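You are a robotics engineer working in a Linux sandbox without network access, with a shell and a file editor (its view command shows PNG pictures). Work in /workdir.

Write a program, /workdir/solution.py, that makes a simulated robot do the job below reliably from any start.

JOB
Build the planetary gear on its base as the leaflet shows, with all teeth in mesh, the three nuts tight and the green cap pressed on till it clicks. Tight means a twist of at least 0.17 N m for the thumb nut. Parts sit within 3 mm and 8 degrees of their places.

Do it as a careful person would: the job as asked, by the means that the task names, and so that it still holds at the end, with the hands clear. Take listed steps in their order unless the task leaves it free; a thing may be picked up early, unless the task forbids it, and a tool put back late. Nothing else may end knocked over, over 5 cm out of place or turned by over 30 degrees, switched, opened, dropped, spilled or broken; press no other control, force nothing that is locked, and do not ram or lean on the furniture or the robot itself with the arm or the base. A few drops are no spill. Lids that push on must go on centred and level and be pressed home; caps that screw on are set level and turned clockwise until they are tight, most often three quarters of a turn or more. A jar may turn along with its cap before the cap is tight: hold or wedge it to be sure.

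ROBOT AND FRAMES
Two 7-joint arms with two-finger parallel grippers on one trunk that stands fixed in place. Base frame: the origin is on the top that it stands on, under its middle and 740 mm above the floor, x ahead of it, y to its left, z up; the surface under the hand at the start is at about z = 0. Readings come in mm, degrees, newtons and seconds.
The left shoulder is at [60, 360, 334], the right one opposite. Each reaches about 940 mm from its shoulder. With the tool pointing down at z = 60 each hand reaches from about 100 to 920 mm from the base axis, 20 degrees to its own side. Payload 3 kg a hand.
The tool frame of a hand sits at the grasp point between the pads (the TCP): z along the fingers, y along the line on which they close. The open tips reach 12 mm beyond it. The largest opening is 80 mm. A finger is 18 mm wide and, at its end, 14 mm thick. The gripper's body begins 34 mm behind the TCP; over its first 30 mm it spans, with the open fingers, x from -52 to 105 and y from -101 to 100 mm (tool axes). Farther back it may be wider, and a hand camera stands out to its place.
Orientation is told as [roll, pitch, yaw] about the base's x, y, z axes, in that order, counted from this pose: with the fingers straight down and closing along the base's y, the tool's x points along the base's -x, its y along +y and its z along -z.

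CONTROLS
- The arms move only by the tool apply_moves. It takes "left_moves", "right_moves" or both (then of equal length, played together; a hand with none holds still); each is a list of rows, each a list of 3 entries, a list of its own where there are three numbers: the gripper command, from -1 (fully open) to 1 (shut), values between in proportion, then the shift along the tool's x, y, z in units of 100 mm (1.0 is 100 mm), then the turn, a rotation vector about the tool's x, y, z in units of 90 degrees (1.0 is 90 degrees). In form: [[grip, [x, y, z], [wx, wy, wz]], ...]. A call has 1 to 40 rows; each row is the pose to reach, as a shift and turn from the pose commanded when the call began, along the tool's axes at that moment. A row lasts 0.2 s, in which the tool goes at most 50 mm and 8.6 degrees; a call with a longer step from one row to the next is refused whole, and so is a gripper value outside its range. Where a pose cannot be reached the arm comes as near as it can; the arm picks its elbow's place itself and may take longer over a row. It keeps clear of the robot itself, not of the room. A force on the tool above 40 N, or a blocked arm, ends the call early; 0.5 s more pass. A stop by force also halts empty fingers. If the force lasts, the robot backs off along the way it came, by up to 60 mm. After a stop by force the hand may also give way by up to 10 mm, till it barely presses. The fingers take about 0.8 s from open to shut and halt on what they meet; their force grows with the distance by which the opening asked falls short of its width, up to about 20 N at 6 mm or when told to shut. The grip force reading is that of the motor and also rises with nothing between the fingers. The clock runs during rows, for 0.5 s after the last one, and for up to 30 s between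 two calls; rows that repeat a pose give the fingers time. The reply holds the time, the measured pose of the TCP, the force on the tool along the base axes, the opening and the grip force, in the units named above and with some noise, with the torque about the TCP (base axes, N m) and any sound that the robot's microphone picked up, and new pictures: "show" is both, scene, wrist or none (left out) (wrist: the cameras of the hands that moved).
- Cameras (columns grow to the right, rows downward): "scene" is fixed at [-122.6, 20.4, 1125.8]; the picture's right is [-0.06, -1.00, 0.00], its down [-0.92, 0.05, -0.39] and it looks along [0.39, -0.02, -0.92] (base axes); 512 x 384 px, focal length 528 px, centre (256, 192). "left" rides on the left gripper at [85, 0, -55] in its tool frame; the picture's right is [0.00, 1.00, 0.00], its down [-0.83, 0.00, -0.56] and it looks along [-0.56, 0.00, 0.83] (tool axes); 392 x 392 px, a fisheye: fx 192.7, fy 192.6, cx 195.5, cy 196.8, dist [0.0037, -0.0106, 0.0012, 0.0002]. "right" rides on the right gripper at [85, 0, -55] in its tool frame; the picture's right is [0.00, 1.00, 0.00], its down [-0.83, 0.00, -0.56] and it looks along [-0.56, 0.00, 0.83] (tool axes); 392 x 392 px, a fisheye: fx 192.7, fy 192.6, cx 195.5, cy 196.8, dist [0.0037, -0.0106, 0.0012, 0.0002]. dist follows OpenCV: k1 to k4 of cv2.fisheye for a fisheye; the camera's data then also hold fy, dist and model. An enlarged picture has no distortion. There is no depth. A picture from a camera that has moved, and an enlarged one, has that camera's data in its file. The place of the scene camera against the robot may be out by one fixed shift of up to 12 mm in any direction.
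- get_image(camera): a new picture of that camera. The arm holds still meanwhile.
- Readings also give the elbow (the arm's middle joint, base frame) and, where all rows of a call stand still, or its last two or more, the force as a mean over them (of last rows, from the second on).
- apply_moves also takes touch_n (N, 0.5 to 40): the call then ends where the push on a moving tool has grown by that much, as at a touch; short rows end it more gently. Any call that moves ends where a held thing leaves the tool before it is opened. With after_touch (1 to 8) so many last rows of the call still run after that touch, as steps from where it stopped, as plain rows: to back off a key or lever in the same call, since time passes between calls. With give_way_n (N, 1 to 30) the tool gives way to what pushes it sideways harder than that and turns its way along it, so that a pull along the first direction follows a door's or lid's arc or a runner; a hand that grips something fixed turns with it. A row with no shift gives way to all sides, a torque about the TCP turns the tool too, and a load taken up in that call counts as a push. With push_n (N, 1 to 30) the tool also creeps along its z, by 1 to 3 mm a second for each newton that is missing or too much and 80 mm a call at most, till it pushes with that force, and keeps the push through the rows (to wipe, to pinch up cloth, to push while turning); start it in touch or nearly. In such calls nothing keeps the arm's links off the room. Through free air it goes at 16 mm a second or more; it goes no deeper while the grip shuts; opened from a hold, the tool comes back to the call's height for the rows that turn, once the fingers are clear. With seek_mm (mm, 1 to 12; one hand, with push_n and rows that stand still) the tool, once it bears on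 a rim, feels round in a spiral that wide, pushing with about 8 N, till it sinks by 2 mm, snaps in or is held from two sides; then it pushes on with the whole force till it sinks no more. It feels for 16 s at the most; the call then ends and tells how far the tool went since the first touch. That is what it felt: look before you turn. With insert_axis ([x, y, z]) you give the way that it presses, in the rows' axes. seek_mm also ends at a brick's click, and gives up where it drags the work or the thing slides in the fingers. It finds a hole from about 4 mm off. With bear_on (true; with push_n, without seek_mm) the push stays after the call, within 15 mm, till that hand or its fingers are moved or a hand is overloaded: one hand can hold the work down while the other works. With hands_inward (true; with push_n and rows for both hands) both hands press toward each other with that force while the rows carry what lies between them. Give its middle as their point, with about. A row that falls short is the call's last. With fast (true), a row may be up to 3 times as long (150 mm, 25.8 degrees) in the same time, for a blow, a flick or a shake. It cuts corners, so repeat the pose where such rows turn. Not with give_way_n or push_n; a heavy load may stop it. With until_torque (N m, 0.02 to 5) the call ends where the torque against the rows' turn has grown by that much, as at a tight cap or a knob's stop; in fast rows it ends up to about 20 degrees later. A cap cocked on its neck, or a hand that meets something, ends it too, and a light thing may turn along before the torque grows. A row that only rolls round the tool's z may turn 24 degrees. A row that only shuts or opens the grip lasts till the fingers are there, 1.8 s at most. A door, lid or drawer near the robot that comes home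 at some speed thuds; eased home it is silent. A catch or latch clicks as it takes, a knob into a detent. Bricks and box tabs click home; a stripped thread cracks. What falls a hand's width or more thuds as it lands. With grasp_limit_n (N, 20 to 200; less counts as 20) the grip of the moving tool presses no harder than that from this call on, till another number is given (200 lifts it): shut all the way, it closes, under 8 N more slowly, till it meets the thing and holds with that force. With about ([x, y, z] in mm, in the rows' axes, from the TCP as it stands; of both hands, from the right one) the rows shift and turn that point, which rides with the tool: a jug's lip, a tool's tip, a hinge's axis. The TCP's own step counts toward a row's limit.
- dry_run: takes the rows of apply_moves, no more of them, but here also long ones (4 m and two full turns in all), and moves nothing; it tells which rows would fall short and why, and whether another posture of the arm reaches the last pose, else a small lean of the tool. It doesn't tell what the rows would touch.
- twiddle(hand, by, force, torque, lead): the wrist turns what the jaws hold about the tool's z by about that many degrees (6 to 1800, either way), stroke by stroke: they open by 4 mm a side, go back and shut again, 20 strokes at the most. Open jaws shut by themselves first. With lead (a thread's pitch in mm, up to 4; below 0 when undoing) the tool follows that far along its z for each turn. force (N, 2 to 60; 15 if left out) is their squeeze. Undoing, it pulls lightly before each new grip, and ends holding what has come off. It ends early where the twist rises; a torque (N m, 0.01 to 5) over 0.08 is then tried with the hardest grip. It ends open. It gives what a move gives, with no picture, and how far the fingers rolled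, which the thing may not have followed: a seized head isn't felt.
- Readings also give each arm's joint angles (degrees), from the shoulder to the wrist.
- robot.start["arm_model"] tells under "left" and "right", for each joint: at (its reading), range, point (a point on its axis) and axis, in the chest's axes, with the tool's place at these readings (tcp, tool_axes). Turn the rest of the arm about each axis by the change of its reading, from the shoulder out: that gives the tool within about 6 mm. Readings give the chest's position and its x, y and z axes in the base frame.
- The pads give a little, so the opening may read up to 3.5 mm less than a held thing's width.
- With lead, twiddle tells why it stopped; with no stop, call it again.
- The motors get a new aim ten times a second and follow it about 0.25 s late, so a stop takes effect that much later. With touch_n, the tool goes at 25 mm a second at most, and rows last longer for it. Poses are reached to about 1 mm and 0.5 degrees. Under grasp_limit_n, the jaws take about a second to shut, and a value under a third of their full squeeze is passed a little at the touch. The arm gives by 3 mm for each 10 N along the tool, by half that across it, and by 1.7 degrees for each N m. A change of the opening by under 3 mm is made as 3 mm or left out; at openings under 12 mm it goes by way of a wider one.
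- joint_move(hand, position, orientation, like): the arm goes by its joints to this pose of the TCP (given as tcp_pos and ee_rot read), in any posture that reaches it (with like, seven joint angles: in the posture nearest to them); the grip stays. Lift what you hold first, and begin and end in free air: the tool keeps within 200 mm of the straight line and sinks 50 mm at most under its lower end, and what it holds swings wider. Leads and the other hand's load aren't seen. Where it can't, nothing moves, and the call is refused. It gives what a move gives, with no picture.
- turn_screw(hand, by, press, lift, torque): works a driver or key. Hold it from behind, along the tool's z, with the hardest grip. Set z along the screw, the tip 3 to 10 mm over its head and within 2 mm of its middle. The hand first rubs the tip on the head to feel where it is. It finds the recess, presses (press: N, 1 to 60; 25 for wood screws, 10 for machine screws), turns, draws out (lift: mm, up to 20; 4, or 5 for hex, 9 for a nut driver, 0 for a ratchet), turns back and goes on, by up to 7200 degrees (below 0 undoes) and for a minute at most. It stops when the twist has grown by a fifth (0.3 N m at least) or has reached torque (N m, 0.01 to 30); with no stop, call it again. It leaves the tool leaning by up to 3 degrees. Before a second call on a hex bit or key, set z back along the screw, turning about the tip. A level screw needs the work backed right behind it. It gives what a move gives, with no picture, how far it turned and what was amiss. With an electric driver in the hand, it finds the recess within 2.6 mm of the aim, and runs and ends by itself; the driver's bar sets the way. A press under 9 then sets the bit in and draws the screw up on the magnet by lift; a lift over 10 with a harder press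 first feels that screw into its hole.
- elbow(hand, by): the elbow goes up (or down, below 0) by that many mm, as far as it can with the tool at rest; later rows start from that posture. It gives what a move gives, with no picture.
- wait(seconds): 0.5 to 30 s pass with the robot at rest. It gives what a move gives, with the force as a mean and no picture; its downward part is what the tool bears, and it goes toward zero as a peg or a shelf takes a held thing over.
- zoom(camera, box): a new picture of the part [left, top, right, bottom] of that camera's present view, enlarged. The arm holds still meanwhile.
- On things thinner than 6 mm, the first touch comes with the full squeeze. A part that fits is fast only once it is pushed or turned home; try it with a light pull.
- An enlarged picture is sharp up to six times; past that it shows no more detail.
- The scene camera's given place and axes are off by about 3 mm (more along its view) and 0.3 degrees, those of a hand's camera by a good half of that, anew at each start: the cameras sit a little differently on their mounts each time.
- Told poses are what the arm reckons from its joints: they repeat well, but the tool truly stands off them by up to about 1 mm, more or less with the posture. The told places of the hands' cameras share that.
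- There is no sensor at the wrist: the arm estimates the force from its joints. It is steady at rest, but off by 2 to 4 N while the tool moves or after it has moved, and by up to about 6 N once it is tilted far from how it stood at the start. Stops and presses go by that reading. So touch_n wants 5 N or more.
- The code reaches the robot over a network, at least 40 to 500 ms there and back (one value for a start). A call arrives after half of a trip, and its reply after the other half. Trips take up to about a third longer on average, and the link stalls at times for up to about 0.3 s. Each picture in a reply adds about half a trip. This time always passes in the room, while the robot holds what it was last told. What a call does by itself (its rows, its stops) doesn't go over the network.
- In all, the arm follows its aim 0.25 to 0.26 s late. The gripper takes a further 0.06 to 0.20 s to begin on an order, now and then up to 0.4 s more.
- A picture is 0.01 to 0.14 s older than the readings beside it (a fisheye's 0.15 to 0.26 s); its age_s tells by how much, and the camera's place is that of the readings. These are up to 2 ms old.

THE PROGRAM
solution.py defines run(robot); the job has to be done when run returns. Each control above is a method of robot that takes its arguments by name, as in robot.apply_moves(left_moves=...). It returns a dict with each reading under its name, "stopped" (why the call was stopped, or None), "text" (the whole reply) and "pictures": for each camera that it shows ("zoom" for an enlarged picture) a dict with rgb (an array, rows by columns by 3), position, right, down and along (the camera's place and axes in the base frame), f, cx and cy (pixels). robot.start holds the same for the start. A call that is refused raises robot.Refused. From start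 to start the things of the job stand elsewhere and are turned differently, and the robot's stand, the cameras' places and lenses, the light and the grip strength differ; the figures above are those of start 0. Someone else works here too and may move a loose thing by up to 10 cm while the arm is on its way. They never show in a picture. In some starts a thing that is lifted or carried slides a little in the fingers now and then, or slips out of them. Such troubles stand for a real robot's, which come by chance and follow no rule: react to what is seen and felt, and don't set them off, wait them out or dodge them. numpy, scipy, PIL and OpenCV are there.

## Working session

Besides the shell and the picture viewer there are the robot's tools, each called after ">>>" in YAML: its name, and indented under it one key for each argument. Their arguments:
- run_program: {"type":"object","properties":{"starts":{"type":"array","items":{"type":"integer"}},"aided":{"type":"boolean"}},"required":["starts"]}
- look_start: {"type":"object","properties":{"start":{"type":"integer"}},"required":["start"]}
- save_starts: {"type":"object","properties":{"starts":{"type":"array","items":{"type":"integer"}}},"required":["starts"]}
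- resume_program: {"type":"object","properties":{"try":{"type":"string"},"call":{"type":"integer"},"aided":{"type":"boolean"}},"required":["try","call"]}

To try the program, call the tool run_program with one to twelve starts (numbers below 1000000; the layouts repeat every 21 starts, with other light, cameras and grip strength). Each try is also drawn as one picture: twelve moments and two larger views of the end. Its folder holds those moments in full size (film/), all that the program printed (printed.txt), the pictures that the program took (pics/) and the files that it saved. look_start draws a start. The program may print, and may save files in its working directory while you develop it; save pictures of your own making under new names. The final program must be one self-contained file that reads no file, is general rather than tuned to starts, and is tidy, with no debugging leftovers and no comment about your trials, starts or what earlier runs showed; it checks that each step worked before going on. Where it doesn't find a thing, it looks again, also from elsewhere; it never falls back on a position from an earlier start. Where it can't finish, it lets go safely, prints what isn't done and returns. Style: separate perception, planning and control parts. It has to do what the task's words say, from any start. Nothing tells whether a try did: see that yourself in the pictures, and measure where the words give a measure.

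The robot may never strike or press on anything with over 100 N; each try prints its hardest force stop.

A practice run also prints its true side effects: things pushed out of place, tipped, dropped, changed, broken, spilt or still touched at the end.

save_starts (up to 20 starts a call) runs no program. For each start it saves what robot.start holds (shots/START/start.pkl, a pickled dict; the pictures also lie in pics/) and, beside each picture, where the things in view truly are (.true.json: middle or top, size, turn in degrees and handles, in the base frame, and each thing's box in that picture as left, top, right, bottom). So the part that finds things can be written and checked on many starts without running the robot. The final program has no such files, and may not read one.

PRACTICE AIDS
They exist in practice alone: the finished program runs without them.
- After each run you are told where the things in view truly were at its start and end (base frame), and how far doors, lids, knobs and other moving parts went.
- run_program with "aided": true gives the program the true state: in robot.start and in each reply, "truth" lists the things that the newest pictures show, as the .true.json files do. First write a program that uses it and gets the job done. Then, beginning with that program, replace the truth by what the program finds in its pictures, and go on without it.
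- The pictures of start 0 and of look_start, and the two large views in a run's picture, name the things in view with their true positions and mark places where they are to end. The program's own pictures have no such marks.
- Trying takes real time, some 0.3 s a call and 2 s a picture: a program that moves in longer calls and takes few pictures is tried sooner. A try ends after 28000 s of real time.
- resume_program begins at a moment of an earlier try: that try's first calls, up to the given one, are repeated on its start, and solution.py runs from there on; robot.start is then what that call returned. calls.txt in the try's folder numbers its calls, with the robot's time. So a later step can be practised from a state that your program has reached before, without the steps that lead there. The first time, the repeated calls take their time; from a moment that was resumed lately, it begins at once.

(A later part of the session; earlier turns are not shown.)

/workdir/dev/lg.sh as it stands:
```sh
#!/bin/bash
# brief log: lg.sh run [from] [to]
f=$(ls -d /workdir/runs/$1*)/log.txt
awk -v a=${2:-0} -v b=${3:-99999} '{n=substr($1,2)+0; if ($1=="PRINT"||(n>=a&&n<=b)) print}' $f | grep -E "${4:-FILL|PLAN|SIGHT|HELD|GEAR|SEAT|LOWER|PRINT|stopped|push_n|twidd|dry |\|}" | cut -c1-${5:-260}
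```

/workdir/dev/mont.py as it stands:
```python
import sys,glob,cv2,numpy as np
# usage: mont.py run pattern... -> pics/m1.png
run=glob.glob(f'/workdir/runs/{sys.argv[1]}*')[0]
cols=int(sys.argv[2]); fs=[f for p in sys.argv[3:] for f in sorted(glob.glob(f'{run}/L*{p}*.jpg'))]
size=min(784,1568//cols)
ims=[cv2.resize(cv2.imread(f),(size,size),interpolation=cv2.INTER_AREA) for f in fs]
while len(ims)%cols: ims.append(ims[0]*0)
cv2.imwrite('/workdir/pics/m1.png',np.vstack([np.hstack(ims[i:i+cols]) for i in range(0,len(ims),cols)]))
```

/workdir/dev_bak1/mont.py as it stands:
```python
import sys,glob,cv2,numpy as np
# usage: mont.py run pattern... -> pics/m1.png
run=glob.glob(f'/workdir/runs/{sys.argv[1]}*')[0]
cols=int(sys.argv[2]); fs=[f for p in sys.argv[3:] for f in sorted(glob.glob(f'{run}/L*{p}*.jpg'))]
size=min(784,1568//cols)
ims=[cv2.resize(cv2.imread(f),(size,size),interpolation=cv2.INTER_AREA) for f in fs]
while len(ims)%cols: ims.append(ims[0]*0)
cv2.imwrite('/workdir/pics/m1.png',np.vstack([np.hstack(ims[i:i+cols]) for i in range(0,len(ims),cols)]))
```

```bash
cd /workdir; ls runs | grep 017; for r in runs/017*; do echo "== $r"; ls -l --time-style=full-iso $r/L*.jpg | sed -n '1p;$p' | awk '{print $7,$9}'; done; dev/lg.sh 017_start25 30 100 "." 230 | sed 's/stops so far.*//' | head -70
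```

```text
017_start25
017_start29
017_start31
017_start39
== runs/017_start25
19:32:57.736666721 runs/017_start25/L0005_survey.jpg
19:43:22.995793690 runs/017_start25/L0097_sight_carrier.jpg
== runs/017_start29
19:32:55.529558352 runs/017_start29/L0005_survey.jpg
20:32:24.718068553 runs/017_start29/L0625_survey.jpg
== runs/017_start31
18:59:05.723688173 runs/017_start31/L0005_survey.jpg
19:44:59.718490402 runs/017_start31/L0505_survey.jpg
== runs/017_start39
19:09:48.270820378 runs/017_start39/L0005_survey.jpg
20:10:33.726357099 runs/017_start39/L0685_check.jpg
[30 57]   apply l 3 {'touch_n': 8.0} [294.3, -109.4, 28.5] [-0.1, 0.4, -119.7] F [-1.6, 0.2, 1.1] T [-0.05, -0.17, -0.03] o 27.0 q [48, 31, 14, 130, -20, 22, -42]  
[30 57] LOWER short 0.34 off [-0.41  0.32  0.34]
[31 58]   apply l 1  [294.2, -109.4, 28.4] [-0.1, 0.4, -120.2] F [-1.5, 0.6, 1.4] T [-0.09, -0.29, -0.01] o 35.1 q [47, 31, 14, 130, -20, 22, -42]  
[32 59]   apply l 4  [294.3, -109.4, 56.5] [-0.1, 0.4, -120.2] F [-2.2, 1.6, -0.9] T [-0.16, -0.19, 0.04] o 35.1 q [46, 27, 16, 131, -18, 25, -44]  
[34 62]   apply l 9  [266.1, -143.7, 152.1] [-0.2, 0.2, -130.1] F [-0.2, 0.2, -0.1] T [0.06, 0.0, -0.03] o 35.1 q [43, 17, 25, 128, -11, 38, -54]  
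[35 62]   zoom {'camera': 'left', 'box': [112, 40, 276, 205]}
[35 62] GEAR cpu 0.1 base 0.70 [ 294.56 -109.61    1.59] yaw -0.07 tilt 0.18 moved [-0.63  0.45 -0.41]
[35 62]        bush 0.79 (-0.2,0.1) 0.0
[35 62] WALL 5.3 cpu 13
[35 62] === FILL ['carrier 1']
[37 62] PLAN carrier 1 left cost 3.7 lean 0.0 [362.68  52.25  23.  ] [432. -45.  23. -21.] -> [285.71 -93.98  45.59] [507. -64.  46.   3.]
[39 66]   apply l 15  [397.5, -24.9, 88.5] [-0.2, 0.1, -66.0] F [-0.3, 0.6, -0.6] T [0.06, -0.11, 0.05] o 80.0 q [39, 20, 9, 135, -6, 26, -13]  
[40 66]   zoom {'camera': 'left', 'box': [122, 53, 266, 196]}
[40 66] SIGHT carrier support 0.96 [370.86  34.71   0.  ] yaw 54.1 tilt 0.0 moved [ 0.86 -1.1   0.  ]
[42 66] PLAN carrier 1 left cost 3.7 lean 0.0 [363.5   51.13  23.  ] [433. -46.  23. -20.] -> [285.71 -93.98  45.59] [507. -64.  46.   3.]
[43 69]   apply l 8  [363.7, 50.9, 63.2] [-0.2, 0.0, -66.0] F [0.6, 0.4, -0.1] T [-0.07, 0.0, 0.04] o 80.0 q [36, 15, 8, 149, -7, 16, -15]  
[44 70]   apply l 2  [363.3, 50.9, 53.3] [-0.2, 0.0, -66.0] F [0.6, 0.5, 1.3] T [-0.01, 0.01, 0.05] o 80.0 q [36, 17, 8, 149, -8, 15, -15]  
[45 72]   apply l 7 {'touch_n': 8.0} [363.8, 51.4, 22.9] [-0.2, 0.1, -66.0] F [-1.1, 1.0, 0.0] T [-0.08, -0.13, 0.07] o 80.0 q [38, 23, 5, 147, -10, 10, -13]  
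[46 74]   apply l 2  [363.8, 51.7, 22.8] [0.1, -0.2, -66.0] F [-0.5, 1.0, 0.0] T [-0.03, -0.11, 0.03] o 69.5 q [39, 23, 5, 148, -11, 10, -13]  
[47 76]   apply l 15  [307.3, -64.4, 129.3] [0.0, -0.1, -61.4] F [-0.9, -0.6, -0.3] T [0.01, -0.13, 0.07] o 0.0 q [46, 11, 14, 139, -5, 30, 2] stopped in row 9 (left hand): the held thing left the tool; the commanded pose is now t
PRINT Trouble: the left arm was stopped: stopped in row 9 (left hand): the held thing left the tool; the commanded pose is now the measured one.
[47 76] NATURAL DROP carrier tool [307.3 -64.4 129.3] picked at [370.98  34.42   0.14]
[48 79]   apply l 7  [307.1, -64.4, 169.6] [-0.1, -0.2, -61.4] F [-0.6, 1.4, -1.0] T [-0.1, -0.01, -0.13] o 80.0 q [45, 6, 15, 139, -2, 35, 0]  
[49 83]   apply l 17  [306.7, -64.6, 190.3] [-0.1, -0.1, -139.7] F [-1.0, 0.8, -1.1] T [-0.1, -0.13, -0.03] o 80.0 q [40, 3, 20, 138, -2, 39, -79]  
[50 83]   get_image {'camera': 'left'}
[51 86]   apply l 15  [306.9, -64.2, 189.9] [0.1, -0.1, -49.9] F [-1.7, 1.2, -0.3] T [-0.05, -0.37, 0.03] o 80.0 q [42, 3, 17, 138, -2, 38, 11]  
[52 86]   get_image {'camera': 'left'}
[53 90]   apply l 16  [429.4, 300.2, 329.9] [0.0, 19.9, 0.0] F [-1.9, -0.9, -0.9] T [0.21, -0.15, -0.07] o 80.0 q [18, -18, -10, 135, 0, 82, 9]  
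[54 94]   apply r 15  [431.1, -300.1, 330.3] [-0.1, 20.0, -0.5] F [0.1, 1.3, 3.0] T [0.07, 0.04, 0.16] o 80.0 q [1, -17, 7, 135, 4, 82, 6]  
[55 94]   get_image {'camera': 'left'}
[56 94]   get_image {'camera': 'right'}
[56 94] SURVEY base [ 294.69 -109.58    2.  ] yaw -0.1 tilt 0.0 leaflet [500. -95.   4.] [('ring', [192.0, 83.0], 15), ('ring', [132.0, -192.0], 30), ('bridge', [464.0, -419.0], 10), ('wheel', [376.0, 133.0], -10), ('planet', [312
[56 94] WALL 8.4 cpu 21
[56 94] === FILL ['carrier 1']
[57 106]   apply r 15  [343.2, -642.6, 300.3] [-0.1, 0.2, -45.1] F [-1.0, 1.5, 0.6] T [-0.18, 0.03, 0.0] o 80.0 q [-27, -25, -18, 148, -9, 56, 7]  
[59 106] PLAN carrier 1 left cost 3.8 lean 0.0 [324.74  18.25  23.  ] [432. -52.  23. -34.] -> [285.71 -93.98  46.  ] [507. -64.  46.   3.]
[61 111]   apply l 18  [326.1, -6.6, 88.0] [0.1, 0.0, -85.7] F [-0.7, 0.6, 0.4] T [0.03, -0.05, 0.08] o 80.0 q [41, 13, 12, 146, -7, 21, -26]  
[62 111]   zoom {'camera': 'left', 'box': [129, 122, 259, 253]}
[62 111] SIGHT carrier support 0.26 [325.04 -11.03   0.  ] yaw 31.4 tilt 0.0 moved [ -0.96 -11.33   0.  ]
PRINT Trouble: the carrier is not where it was.
[63 112]   apply l 1  [326.2, -6.6, 88.1] [0.1, 0.0, -85.7] F [-0.8, 0.5, 0.5] T [0.04, -0.06, 0.08] o 80.0 q [41, 13, 12, 146, -7, 21, -26]  
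[64 114]   apply l 9  [326.0, -6.1, 200.0] [0.1, 0.0, -85.7] F [-1.0, -0.5, -1.6] T [0.15, -0.1, 0.01] o 80.0 q [39, -4, 15, 145, 2, 39, -33]  
[65 119]   apply l 18  [429.5, 299.8, 330.3] [0.0, 19.9, 0.1] F [-1.9, 0.1, -1.4] T [0.05, -0.08, -0.01] o 80.0 q [15, -18, -7, 135, 1, 82, 9]  
[66 122]   apply r 15  [431.6, -299.8, 330.0] [-0.2, 20.0, -0.5] F [0.6, 1.1, 0.6] T [0.11, 0.03, 0.07] o 80.0 q [1, -17, 6, 135, 4, 82, 6]  
[67 122]   get_image {'camera': 'left'}
[68 122]   get_image {'camera': 'right'}
[68 122] SURVEY base [ 294.69 -109.58    2.  ] yaw -0.1 tilt 0.0 leaflet [500. -95.   4.] [('ring', [191.0, 83.0], 15), ('ring', [132.0, -193.0], 30), ('bridge', [463.0, -419.0], 10), ('wheel', [376.0, 133.0], 0), ('planet', [161.
[68 122] WALL 9.2 cpu 29
[68 122] === FILL ['carrier 1']
[69 134]   apply r 15  [342.9, -642.9, 300.7] [0.1, -0.1, -45.1] F [0.4, 3.1, 2.4] T [-0.3, 0.09, 0.06] o 80.0 q [-26, -25, -18, 148, -9, 56, 7]  
[71 134] PLAN carrier 1 left cost 3.8 lean 0.0 [324.74  17.06  23.  ] [433. -52.  23. -34.] -> [285.71 -93.98  46.  ] [507. -64.  46.   3.]
[72 139]   apply l 18  [324.1, 16.7, 72.7] [0.0, 0.2, -85.8] F [-0.3, 0.9, 0.1] T [-0.05, 0.0, 0.0] o 80.0 q [38, 14, 12, 149, -10, 18, -26]  
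[73 139]   zoom {'camera': 'left', 'box': [132, 155, 258, 283]}
[73 139] SIGHT carrier support 0.26 [324.24 -13.26   0.  ] yaw 31.8 tilt 0.0 moved [ -1.76 -12.36   0.  ]
PRINT Trouble: the carrier is not where it was.
[74 140]   apply l 1  [324.2, 16.8, 72.7] [0.0, 0.2, -85.8] F [-0.3, 0.8, 0.0] T [-0.04, -0.01, 0.0] o 80.0 q [38, 14, 12, 149, -10, 18, -26]  
[75 142]   apply l 9  [324.2, 17.2, 199.9] [0.0, 0.2, -85.8] F [-0.2, 0.3, -1.6] T [-0.05, -0.06, -0.03] o 80.0 q [36, -7, 17, 149, 3, 38, -36]  
[76 147]   apply l 18  [429.7, 299.6, 330.2] [0.1, 20.1, 0.1] F [-0.7, 0.0, -1.4] T [0.1, -0.02, 0.0] o 80.0 q [9, -17, -1, 135, 2, 82, 7]  
[77 150]   apply r 15  [431.0, -300.2, 330.3] [-0.1, 19.8, -0.4] F [-0.5, 0.1, 0.3] T [0.13, -0.12, 0.08] o 80.0 q [1, -18, 6, 135, 4, 82, 6]  
[78 150]   get_image {'camera': 'left'}
[79 150]   get_image {'camera': 'right'}
[79 150] SURVEY base [ 294.69 -109.58    2.  ] yaw -0.1 tilt 0.0 leaflet [500. -95.   4.] [('ring', [191.0, 83.0], 15), ('ring', [132.0, -192.0], 30), ('bridge', [464.0, -418.0], 10), ('wheel', [376.0, 132.0], 0), ('planet', [343.
[79 150] WALL 9.9 cpu 38
[79 150] === FILL ['carrier 1']
[80 162]   apply r 15  [343.0, -643.3, 300.1] [-0.1, -0.1, -45.1] F [-1.2, 1.8, 0.2] T [-0.22, -0.02, 0.1] o 80.0 q [-26, -25, -18, 148, -9, 56, 7]  
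[82 162] PLAN carrier 1 left cost 3.9 lean 0.0 [325.    18.38  23.  ] [432. -52.  23. -38.] -> [285.71 -93.98  46.  ] [507. -64.  46.   3.]
[84 167]   apply l 18  [324.8, -6.7, 87.7] [-0.1, 0.0, -90.0] F [-1.0, 0.4, -0.1] T [-0.02, -0.25, 0.16] o 80.0 q [33, 14, 19, 146, -12, 21, -27]  
[85 167]   zoom {'camera': 'left', 'box': [130, 122, 260, 253]}
[85 167] SIGHT carrier support 0.31 [329.15 -10.41   0.  ] yaw 38.8 tilt 0.0 moved [  4.15 -10.79   0.  ]
PRINT Trouble: the carrier is not where it was.
```

```bash
cd /workdir; dev/lg.sh 017_start29 100 118 "." 215 | sed 's/stops so far.*//' | grep -v PRINT; echo ......; dev/lg.sh 017_start29 480 626 "." 215 | sed 's/stops so far.*//' | grep -v "PRINT\|zoom\|get_im" | awk 'NR<28 || /FILL|PLAN|SURVEY|LOWER|HELD|NATURAL|stopped/' | head -90
```

```text
[100 155]   apply r 1  [312.6, -79.6, 53.1] [-0.2, -0.1, 14.2] F [0.2, 0.7, -0.1] T [0.12, -0.1, 0.15] o 24.8 q [46, 12, 1, 159, -3, 9, 36]  
[101 157]   apply r 4  [312.0, -79.2, 81.0] [-0.2, -0.1, 14.2] F [-0.6, -0.4, 0.4] T [0.14, -0.1, -0.09] o 24.8 q [46, 6, 2, 160, -2, 14, 35]  
[103 159]   apply r 8  [338.9, -102.3, 152.2] [0.3, -0.1, 9.9] F [-0.4, -0.4, -0.4] T [0.13, -0.04, 0.03] o 24.8 q [43, -8, 0, 160, 0, 28, 32]  
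[104 159]   zoom {'camera': 'right', 'box': [109, 40, 272, 204]}
[104 159] GEAR cpu 0.2 base 0.62 [ 294.08 -109.29    2.51] yaw -0.19 tilt 0.21 moved [-0.47  1.01  0.51]
[104 159]        bush 0.88 (1.9,0.6) -0.0 | carrier 1 0.84 (0.0,-0.7) -0.8 | ring 1 0.71 (0.6,-0.4) 0.0 | p1a 0.84 (0.5,-0.9) -0.5
[104 159] WALL 10.4 cpu 18
[104 159] === FILL ['planet 1b', 'planet 1c']
[106 159] PLAN planet 1c right cost 6.7 lean 0.0 [ 348.66 -470.61   24.3 ] [309. -21.  24.  91.] -> [ 311.7  -141.47   53.31] [333.  41.  53.  14.]
[108 164]   apply r 14  [377.5, -391.4, 88.5] [0.2, -0.1, 69.9] F [0.6, 1.7, 0.1] T [-0.11, 0.07, -0.01] o 32.9 q [26, -3, -34, 170, -7, 13, -71]  
[109 164]   zoom {'camera': 'right', 'box': [139, 39, 244, 131]}
[109 164] SIGHT planet support 0.94 [ 350.41 -470.73    0.  ] yaw 6.1 tilt 0.0 moved [ 1.74 -0.13  0.  ]
[111 164] PLAN planet 1c right cost 6.5 lean 0.0 [ 350.41 -470.73   24.3 ] [311. -21.  24.  87.] -> [ 311.7  -141.47   53.31] [333.  41.  53.  34.]
[112 167]   apply r 9  [350.0, -471.0, 59.5] [-0.1, 0.1, 66.0] F [-0.1, 0.4, 0.2] T [0.05, -0.05, 0.06] o 32.9 q [15, 6, -28, 169, 27, 6, -106]  
[113 168]   apply r 2  [350.6, -471.5, 50.1] [-0.1, 0.1, 66.0] F [1.0, 0.1, -0.7] T [0.08, 0.08, 0.03] o 32.9 q [11, 9, -21, 168, 40, 5, -116]  
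[114 170]   apply r 6 {'touch_n': 8.0} [349.2, -470.2, 23.5] [-0.1, 0.1, 66.0] F [-0.8, 0.9, -0.2] T [0.21, -0.13, 0.02] o 32.9 q [-5, 16, -2, 163, 58, 0, -131]  
[115 171]   apply r 2  [350.3, -470.3, 23.2] [0.0, -0.2, 66.0] F [-0.9, 1.0, 0.4] T [-0.05, -0.14, 0.06] o 0.0 q [-5, 16, -2, 163, 58, 1, -131]  
[116 172]   apply r 1  [350.3, -470.3, 23.2] [0.0, -0.2, 66.0] F [-0.8, 1.1, 0.5] T [-0.04, -0.13, 0.06] o 8.1 q [-5, 16, -2, 163, 58, 1, -131]  
[117 175]   apply r 10  [349.7, -471.1, 199.3] [0.0, -0.2, 66.0] F [0.0, 0.6, 0.7] T [0.0, 0.03, -0.04] o 8.1 q [10, -36, -38, 169, -30, 45, -66]  
[118 179]   apply r 15  [429.3, -300.4, 330.2] [0.1, 20.1, 0.1] F [-0.6, 1.5, -0.7] T [-0.09, -0.18, -0.03] o 79.4 q [16, -18, -8, 135, 1, 82, 9]  
......
[481 741]   apply r 17  [495.0, -125.1, 82.2] [0.1, 0.0, 20.2] F [1.4, 0.3, 1.0] T [0.1, 0.14, 0.16] o 39.1 q [17, 19, 10, 138, -8, 24, 14]  
[482 741] SIGHT nut support 0.95 [ 472.06 -134.56    0.  ] yaw 0.0 tilt 0.0 moved [ 0.43 -0.27  0.  ]
[484 741] PLAN nut b right cost 3.8 lean 0.0 [ 472.06 -134.56   17.  ] [470.  29.  17.  -9.] -> [256.71 -46.24  95.92] [370.  58.  96. -18.]
[485 744]   apply r 7  [472.2, -133.5, 48.2] [0.1, 0.0, 20.2] F [1.0, 0.6, -0.2] T [0.06, -0.01, 0.03] o 39.1 q [18, 22, 9, 142, -10, 17, 16]  
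[486 745]   apply r 2  [472.5, -133.7, 38.6] [0.1, 0.0, 20.2] F [1.6, 0.0, 0.2] T [0.11, 0.11, 0.1] o 39.1 q [19, 23, 8, 141, -11, 16, 17]  
[487 746]   apply r 5 {'touch_n': 8.0} [471.6, -134.0, 17.2] [0.1, 0.1, 20.2] F [1.8, 0.5, -0.7] T [0.02, 0.08, 0.1] o 39.1 q [20, 27, 6, 140, -12, 14, 18]  
[488 748]   apply r 2  [471.6, -133.9, 17.3] [0.1, 0.0, 20.2] F [2.2, 0.8, -0.4] T [0.05, 0.12, 0.09] o 23.7 q [20, 27, 6, 140, -12, 13, 18]  
[489 752]   apply r 13  [256.6, -46.2, 127.8] [0.0, -0.1, 40.3] F [1.3, 0.1, -1.3] T [0.06, 0.12, 0.07] o 23.7 q [33, -5, 27, 162, 6, 23, 14]  
[490 753]   apply r 1  [256.5, -46.3, 123.1] [0.0, -0.1, 40.2] F [1.4, 0.4, 0.0] T [0.07, 0.01, 0.11] o 23.7 q [32, -4, 27, 162, 5, 22, 14]  
[491 753]    HELD nut 0.96  shift [ 0.28  0.02 -0.21] turn [-0.01 -0.04 -0.  ]
[491 753] GEAR cpu 0.3 base 0.73 [ 292.28 -110.93    3.01] yaw 0.37 tilt 0.37 moved [-2.09 -1.07  1.01]
[491 753]        ring 1 0.81 (1.4,0.4) -0.3 | p1a 0.87 (1.5,-0.4) -0.1 | ring 2 0.77 (1.3,-0.1) -0.4 | p2a 0.83 (0.9,0.2) -0.9 | bridge 0.95 (1.4,0.3) -0.4
[491 753] SEAT [255.21 -46.98  97.1 ] [ 0.09  0.04 40.12]
[492 754]   apply r 2  [255.3, -47.1, 114.1] [0.0, -0.1, 40.2] F [0.9, 0.2, 0.5] T [-0.01, -0.02, 0.07] o 23.7 q [32, -2, 27, 162, 3, 20, 16]  
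[493 756]   apply r 3  [255.3, -47.2, 110.5] [0.0, -0.1, 40.2] F [1.6, 1.4, 1.5] T [-0.08, 0.19, 0.08] o 23.7 q [32, -2, 27, 162, 2, 19, 16]  
[494 757]   apply r 6 {'touch_n': 5.0} [255.1, -47.2, 106.1] [0.0, -0.1, 40.2] F [1.8, 0.8, 1.2] T [-0.01, 0.19, 0.1] o 23.7 q [32, -1, 27, 162, 1, 18, 17] stopped in row 5 (right hand): the force on the tool change
[494 757] LOWER short 9.0 off [-0.11 -0.22  9.  ]
[495 760]   apply r 8  [255.1, -46.8, 106.1] [-0.1, 0.2, -46.9] F [0.7, 1.0, 1.7] T [0.11, 0.12, 0.02] o 23.7 q [30, 0, 28, 162, 1, 19, 104]  
[496 764]   apply r 18  [254.4, -47.0, 106.2] [-0.2, 0.1, -108.3] F [1.1, 0.9, 1.2] T [-0.01, 0.02, -0.02] o 31.5 q [33, -1, 26, 162, 1, 18, -195]  
[497 768]   apply r 18  [254.7, -47.4, 105.7] [-0.2, 0.2, -48.4] F [1.6, 0.5, -1.2] T [0.17, 0.11, 0.1] o 0.0 q [29, 0, 29, 162, 1, 19, 105]  
[497 768] NATURAL DROP nut tool [254.7 -47.4 105.7] picked at [256.45 -46.31 106.01]
[498 771]   apply r 8  [254.6, -46.7, 169.9] [0.0, 0.3, -48.3] F [1.8, 0.6, 0.3] T [-0.03, 0.04, -0.09] o 80.0 q [33, -14, 28, 161, 13, 32, 97]  
[499 775]   apply r 18  [254.8, -47.4, 190.1] [0.0, 0.0, 38.2] F [1.6, 0.8, 0.3] T [-0.03, 0.08, -0.09] o 80.0 q [45, -17, 14, 161, 7, 36, 15]  
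[501 779]   apply r 15  [254.2, -47.5, 190.5] [0.1, 0.0, 128.4] F [1.5, 0.6, -0.3] T [0.03, 0.08, 0.01] o 80.0 q [60, -17, -2, 161, -1, 36, -70]  
[503 784]   apply r 23  [430.1, -299.5, 330.2] [0.1, 20.3, 0.1] F [0.5, 0.3, -1.1] T [0.04, 0.01, 0.13] o 80.0 q [19, -18, -11, 135, 0, 82, 10]  
[504 789]   apply l 15  [428.5, 298.5, 330.1] [0.5, 20.1, 0.1] F [0.3, 1.2, 1.1] T [-0.18, -0.08, 0.02] o 79.6 q [65, -29, -51, 135, -16, 85, 26]  
[507 798]   apply r 15  [343.8, -642.3, 301.0] [-0.3, 0.1, -44.8] F [0.5, 0.7, -0.1] T [0.0, 0.1, 0.02] o 80.0 q [-9, -28, -34, 147, -19, 58, 15]  
[509 801] SURVEY base [ 292.52 -110.84    3.01] yaw 0.4 tilt 0.0 leaflet [516. -75.   4.] [('wheel', [457.0, 243.0], 5), ('cap', [510.0, 301.0], 0), ('nut', [361.0, 311.0], 0), ('nut', [238.0, -33.0], 0)]
[509 801] === FILL ['nut b', 'nut c']
[511 801] PLAN nut b left cost 5.3 lean 0.0 [361.16 310.58  17.  ] [305.  -9.  17. -41.] -> [255.11 -47.    97.01] [451. -64.  97.  15.]
[516 811] PLAN nut b left cost 5.2 lean 0.0 [362.16 312.03  17.  ] [306.  -9.  17. -41.] -> [255.11 -47.    97.01] [451. -64.  97.  15.]
[523 823]    HELD nut 0.96  shift [ 0.27 -0.07 -0.2 ] turn [-0.02 -0.01 -0.  ]
[526 828]   apply l 7 {'touch_n': 5.0} [257.0, -44.5, 103.5] [-0.1, -0.1, -49.5] F [0.9, 1.0, 2.0] T [-0.19, 0.01, 0.14] o 23.7 q [104, 13, -37, 146, 19, 24, 1] stopped in row 7 (left hand): the force on the tool ch
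[526 828] LOWER short 7.12 off [0.58 0.33 7.12]
[546 913]   apply l 18 {'until_torque': 0.17} [257.9, -44.2, 97.1] [-0.2, 0.2, -83.5] F [2.2, 0.9, -0.3] T [-0.18, 0.01, -0.01] o 23.9 q [77, 11, -12, 147, 6, 23, -24] stopped in row 4 (left hand): the torque grew b
[549 916] === FILL ['nut c']
[549 916] PLAN none
[555 928] SURVEY base [ 294.25 -109.48    1.83] yaw -0.1 tilt 0.0 leaflet [516. -75.   4.] [('wheel', [459.0, 242.0], 10), ('cap', [510.0, 301.0], 0), ('nut', [239.0, -35.0], 0)]
[555 928] === FILL ['nut c']
[555 928] PLAN none
[559 936] SURVEY base [ 294.25 -109.48    1.83] yaw -0.1 tilt 0.0 leaflet [516. -75.   4.] [('wheel', [459.0, 242.0], -5), ('cap', [510.0, 301.0], 0), ('nut', [238.0, -30.0], 0)]
[559 936] === FILL ['nut c']
[562 947] PLAN relay nut right cost 11.4 lean 20 [239.88 -33.8   33.35] [372.  61.  33.  59.] -> [262.33  46.85  19.35] [454.  64.  19.  59.]
[566 952] PLAN relay nut right cost 14.9 lean 28 [242.35 -35.94  33.82] [372.  61.  34.  59.] -> [301.07  28.47  19.82] [457.  58.  20.  59.]
[574 970] === FILL ['nut c']
[579 980] PLAN nut c left cost 6.2 lean 0.0 [300.    30.52  17.  ] [407. -54.  17. -29.] -> [ 257.08 -173.46   95.83] [569. -70.  96. -10.]
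[584 986] PLAN nut c left cost 6.2 lean 0.0 [296.49  33.88  17.  ] [403. -54.  17. -28.] -> [ 257.08 -173.46   95.83] [569. -70.  96. -10.]
[591 998]    HELD nut 0.80 SLID shift [ 0.32 -0.11  3.32] turn [0.42 0.66 0.02]
[595 1004] LOWER short 0.53 off [ 0.65 -0.08  0.53]
[598 1015] NATURAL DROP nut tool [ 257.3 -173.6  101.6] picked at [ 257.82 -173.51  102.98]
[625 1125] SURVEY base [ 294.53 -109.07    2.45] yaw -0.1 tilt 0.0 leaflet [516. -75.   4.] [('wheel', [458.0, 242.0], -10), ('cap', [510.0, 302.0], 0)]
[625 1125] === FILL ['nut c']
[625 1125] PLAN none
```

```bash
cd /workdir; dev/lg.sh 017_start39 362 396 "." 215 | sed 's/stops so far.*//' | grep -v "PRINT\|get_im"; echo .....; dev/lg.sh 017_start31 484 494 "." 215 | grep -v "PRINT\|get_im"; python3 dev/mont.py 017_start25 2 0050 0052 0062 0073
```

```text
[363 567] PLAN sun 2 left cost 7.2 lean 0.0 [311.39 229.77  32.8 ] [283. -27.  33. -48.] -> [295.18  -9.08  86.16] [438. -57.  86. -33.]
[365 572]   apply l 11  [333.7, 147.2, 97.1] [-0.4, -0.1, -75.4] F [0.8, 0.0, -1.3] T [0.24, 0.04, -0.1] o 30.0 q [50, -1, -13, 166, 0, 16, -38]  
[366 572]   zoom {'camera': 'left', 'box': [143, 41, 244, 128]}
[366 572] SIGHT sun support 0.87 [311.97 229.35   0.  ] yaw 42.5 tilt 0.0 moved [ 0.58 -0.42  0.  ]
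[367 572]   dry left left hand would fall short: row 2 (row 2: the arm would meet the robot's body; short by 42.0 mm and 0.0 degrees; another posture of the arm reaches the last pose)
[368 572]   dry left left hand would fall short: row 3 (row 3: the arm would meet the robot's body; short by 42.0 mm and 0.0 degrees; another posture of the arm reaches the last pose)
[370 572] PLAN sun 2 left cost 7.6 lean 0.0 [311.97 229.35  32.8 ] [284. -27.  33.  40.] -> [295.18  -9.08  86.16] [438. -57.  86.  27.]
[371 578]   apply l 18  [313.0, 229.0, 75.4] [0.1, 0.1, 12.2] F [-0.5, 0.1, -0.5] T [0.14, -0.1, -0.15] o 30.0 q [91, -5, -74, 174, -34, 9, 63]  
[372 579]   apply l 2  [313.1, 229.0, 74.4] [0.1, 0.1, 12.2] F [-0.2, 0.6, -0.1] T [0.0, -0.06, -0.13] o 30.0 q [95, -5, -79, 174, -36, 9, 64]  left hand out of reach, approached as far as the arm can: row 1 (row 1:
[373 580]   apply l 1  [313.1, 229.1, 74.3] [0.1, 0.1, 12.2] F [-0.2, 0.6, -0.2] T [0.01, -0.05, -0.12] o 36.9 q [95, -5, -79, 174, -36, 9, 64]  
[374 583]   apply l 9  [313.1, 229.5, 199.5] [-0.3, 0.4, 12.2] F [-0.2, 1.9, -2.3] T [-0.11, 0.0, -0.21] o 36.9 q [66, -48, -49, 172, -44, 54, 70]  
[375 586]   apply l 11  [430.1, 301.2, 329.0] [-0.3, 20.2, 0.0] F [-0.4, 1.3, -2.5] T [-0.13, 0.01, 0.01] o 79.8 q [80, -43, -62, 134, -26, 90, 37]  
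[376 590]   apply r 15  [431.4, -299.9, 330.6] [0.1, 19.9, 0.1] F [-1.9, -2.3, -0.5] T [0.43, -0.17, -0.02] o 80.1 q [40, -20, -30, 135, -5, 82, 15]  
[378 590] SURVEY base [294.05  -9.64   2.36] yaw -0.1 tilt 0.0 leaflet [504. -10.   4.] [('bridge', [419.0, -328.0], 5), ('wheel', [540.0, 254.0], 0), ('sun', [311.0, 229.0], -15), ('cap', [355.0, 400.0], 0), ('nut'
[378 590] WALL 31.7 cpu 49
[378 590] === FILL ['sun 2']
[379 600]   apply r 15  [343.7, -643.1, 300.0] [0.0, 0.2, -44.9] F [1.1, 1.0, 1.8] T [-0.02, 0.19, 0.02] o 80.1 q [6, -35, -48, 146, -29, 62, 23]  
[380 600]   dry left left hand would fall short: row 4 (row 4: joint 4 at its end (1 is at the shoulder); short by 36.0 mm and 0.0 degrees; another posture of the arm reaches the last pose)
[381 600]   dry left left hand would fall short: row 4 (row 4: joint 4 at its end (1 is at the shoulder); short by 36.0 mm and 0.0 degrees; another posture of the arm reaches the last pose)
[382 600]   dry left left hand would fall short: row 4 (row 4: joint 4 at its end (1 is at the shoulder); short by 36.0 mm and 0.0 degrees; another posture of the arm reaches the last pose)
[383 600]   dry left left hand would fall short: row 6 (row 6: joint 4 at its end (1 is at the shoulder); short by 36.0 mm and 0.0 degrees; another posture of the arm reaches the last pose)
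[384 605]   apply l 15  [341.8, 643.0, 298.0] [0.0, 0.2, 45.1] F [1.8, -1.0, -0.8] T [0.26, -0.03, -0.1] o 79.8 q [30, -61, -64, 144, -53, 81, 42]  
[386 605] PLAN sun 2 right cost 8.8 lean 0.0 [311.5 229.1  32.8] [641.  67.  33.   8.] -> [295.18  -9.08  86.16] [422.  56.  86.  34.]
[388 613]   apply r 34  [335.8, 311.8, 98.9] [-0.1, -0.3, 74.9] F [0.4, -0.2, 1.4] T [0.14, 0.09, 0.06] o 30.0 q [76, 48, -10, 82, 10, 50, -12]  
[389 613]   zoom {'camera': 'right', 'box': [148, 41, 248, 127]}
[389 613] SIGHT sun support 0.99 [311.7  229.16   0.  ] yaw -17.5 tilt 0.0 moved [0.2  0.06 0.  ]
[391 613] PLAN sun 2 right cost 8.8 lean 0.0 [311.7  229.16  32.8 ] [641.  67.  33.   6.] -> [295.18  -9.08  86.16] [422.  56.  86.  34.]
[392 617]   apply r 8  [314.0, 229.3, 77.4] [-0.1, 0.0, 72.7] F [0.4, 0.6, 2.5] T [0.1, 0.19, -0.02] o 30.0 q [78, 37, -12, 106, 12, 38, -13]  
[393 618]   apply r 2  [313.6, 229.6, 67.1] [-0.1, 0.0, 72.7] F [0.0, -0.6, 2.2] T [0.24, 0.11, 0.09] o 30.0 q [78, 38, -11, 106, 12, 37, -13]  
[394 620]   apply r 7 {'touch_n': 8.0} [313.2, 229.3, 33.5] [-0.1, -0.1, 72.7] F [0.8, -0.3, 2.1] T [0.21, 0.15, 0.03] o 30.0 q [77, 42, -10, 104, 12, 34, -14]  
[395 622]   apply r 2  [313.0, 229.4, 33.4] [-0.1, -0.1, 72.4] F [-0.1, 0.1, 2.0] T [0.19, 0.1, 0.03] o 0.0 q [77, 42, -10, 104, 12, 34, -13]  
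[396 624]   apply r 1  [313.0, 229.4, 33.4] [-0.1, -0.1, 72.4] F [-0.1, 0.0, 1.9] T [0.2, 0.09, 0.03] o 8.1 q [77, 42, -10, 104, 12, 34, -13]  
.....
[484 768]   apply r 18 {'until_torque': 0.17} [258.0, -73.9, 96.0] [-0.2, 0.1, 155.6] F [-2.0, 2.0, -1.4] T [-0.13, -0.21, 0.06] o 23.8 q [134, -57, -96, 158, -82, 58, -48] stopped in row 4 (right hand): the torque 
[485 768]   zoom {'camera': 'right', 'box': [144, 193, 241, 290]}
[485 768] GEAR cpu 0.3 base 0.86 [295.02 -10.48   2.09] yaw -0.60 tilt 0.10 moved [-0.38 -0.86  0.09]
[485 768]        ring 1 0.87 (1.4,0.5) 0.5 | p1b 0.91 (1.0,-0.4) -0.9 | ring 2 0.76 (1.0,0.5) 0.8 | bridge 0.84 (0.5,0.8) 1.3
[486 770]   apply r 1  [258.0, -73.9, 95.9] [-0.2, 0.1, 155.7] F [-2.3, 0.3, -1.3] T [0.03, -0.3, 0.14] o 31.7 q [134, -57, -96, 158, -82, 58, -48]  
[487 772]   apply r 4  [258.5, -74.2, 124.1] [-0.2, 0.1, 155.7] F [-1.7, 0.8, -0.7] T [-0.14, -0.15, -0.07] o 31.7 q [130, -58, -89, 159, -76, 60, -50]  
[487 772] WALL 44.5 cpu 56
[487 772] === FILL ['nut b']
[487 772] PLAN none
[488 773]   apply r 1  [258.6, -74.0, 124.0] [-0.2, 0.1, 155.7] F [-1.7, 0.8, -0.6] T [-0.14, -0.14, -0.07] o 38.5 q [130, -58, -89, 159, -76, 60, -50]  
[489 776]   apply r 8  [257.8, -74.4, 199.7] [-0.2, 0.1, 155.7] F [-2.7, -0.7, -0.4] T [0.09, -0.31, -0.01] o 38.5 q [123, -62, -73, 158, -64, 70, -55]  
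[490 782]   apply r 27  [431.0, -299.8, 330.1] [0.2, 20.2, 0.3] F [-1.1, 1.1, -2.2] T [-0.16, 0.04, 0.1] o 79.9 q [82, -44, -63, 133, -27, 91, 38]  
[491 786]   apply l 15  [429.6, 300.1, 330.7] [0.0, 20.3, 0.7] F [-1.8, 0.9, 1.8] T [0.16, -0.19, 0.18] o 79.9 q [-95, 49, 116, 133, -30, 93, 42]  
[493 786] SURVEY base [295.   -10.55   2.09] yaw -0.6 tilt 0.0 leaflet [504.  15.   4.] [('wheel', [502.0, 357.0], 5), ('cap', [425.0, 410.0], 0), ('nut', [411.0, 35.0], 0)]
[493 786] WALL 45.8 cpu 61
[493 786] === FILL ['nut b']
[493 786] PLAN none
[494 792]   apply l 1  [429.6, 300.4, 330.7] [0.0, 20.3, 0.7] F [-1.7, 0.9, 1.8] T [0.17, -0.18, 0.19] o 79.9 q [-95, 49, 116, 133, -30, 93, 42]  
```

```bash
cd /workdir; ls; ls dev; ls runs | tail -30; wc -l dev/p*.py
```

```text
dev
dev_bak1
pics
runs
shots
solution.py
start0
truth.py
X0.pkl
b2.py
b3.py
b4.py
build.py
bundle.py
cal.py
cal_shapes.py
calb.py
dbg.py
e1.py
e2.py
e3.py
e4.py
e5.py
ed.py
env.py
f1.py
f2.py
lg.sh
lib0.py
mont.py
p0_head.py
p1_geom.py
p1b_parts.py
p2_view.py
p3_find.py
p4_plan.py
p5_arm.py
p6_job.py
t_plan.py
t_state.py
tools.py
v1.py
v2.py
v3.py
v4.py
v5.py
v6.py
v7.py
v8.py
006_start1
006_start12
006_start5
006_start9
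007_start0
008_start0
009_start0
009_start1
009_start9
010_start0
011_start0
012_start0
012_start1
012_start9
013_start9
014_start9
015_start9
016_start10
016_start13
016_start14
016_start16
016_start2
016_start3
016_start4
016_start6
016_start7
017_start25
017_start29
017_start31
017_start39
   16 dev/p0_head.py
  238 dev/p1_geom.py
  104 dev/p1b_parts.py
  206 dev/p2_view.py
  219 dev/p3_find.py
  304 dev/p4_plan.py
  181 dev/p5_arm.py
  403 dev/p6_job.py
 1671 total
```

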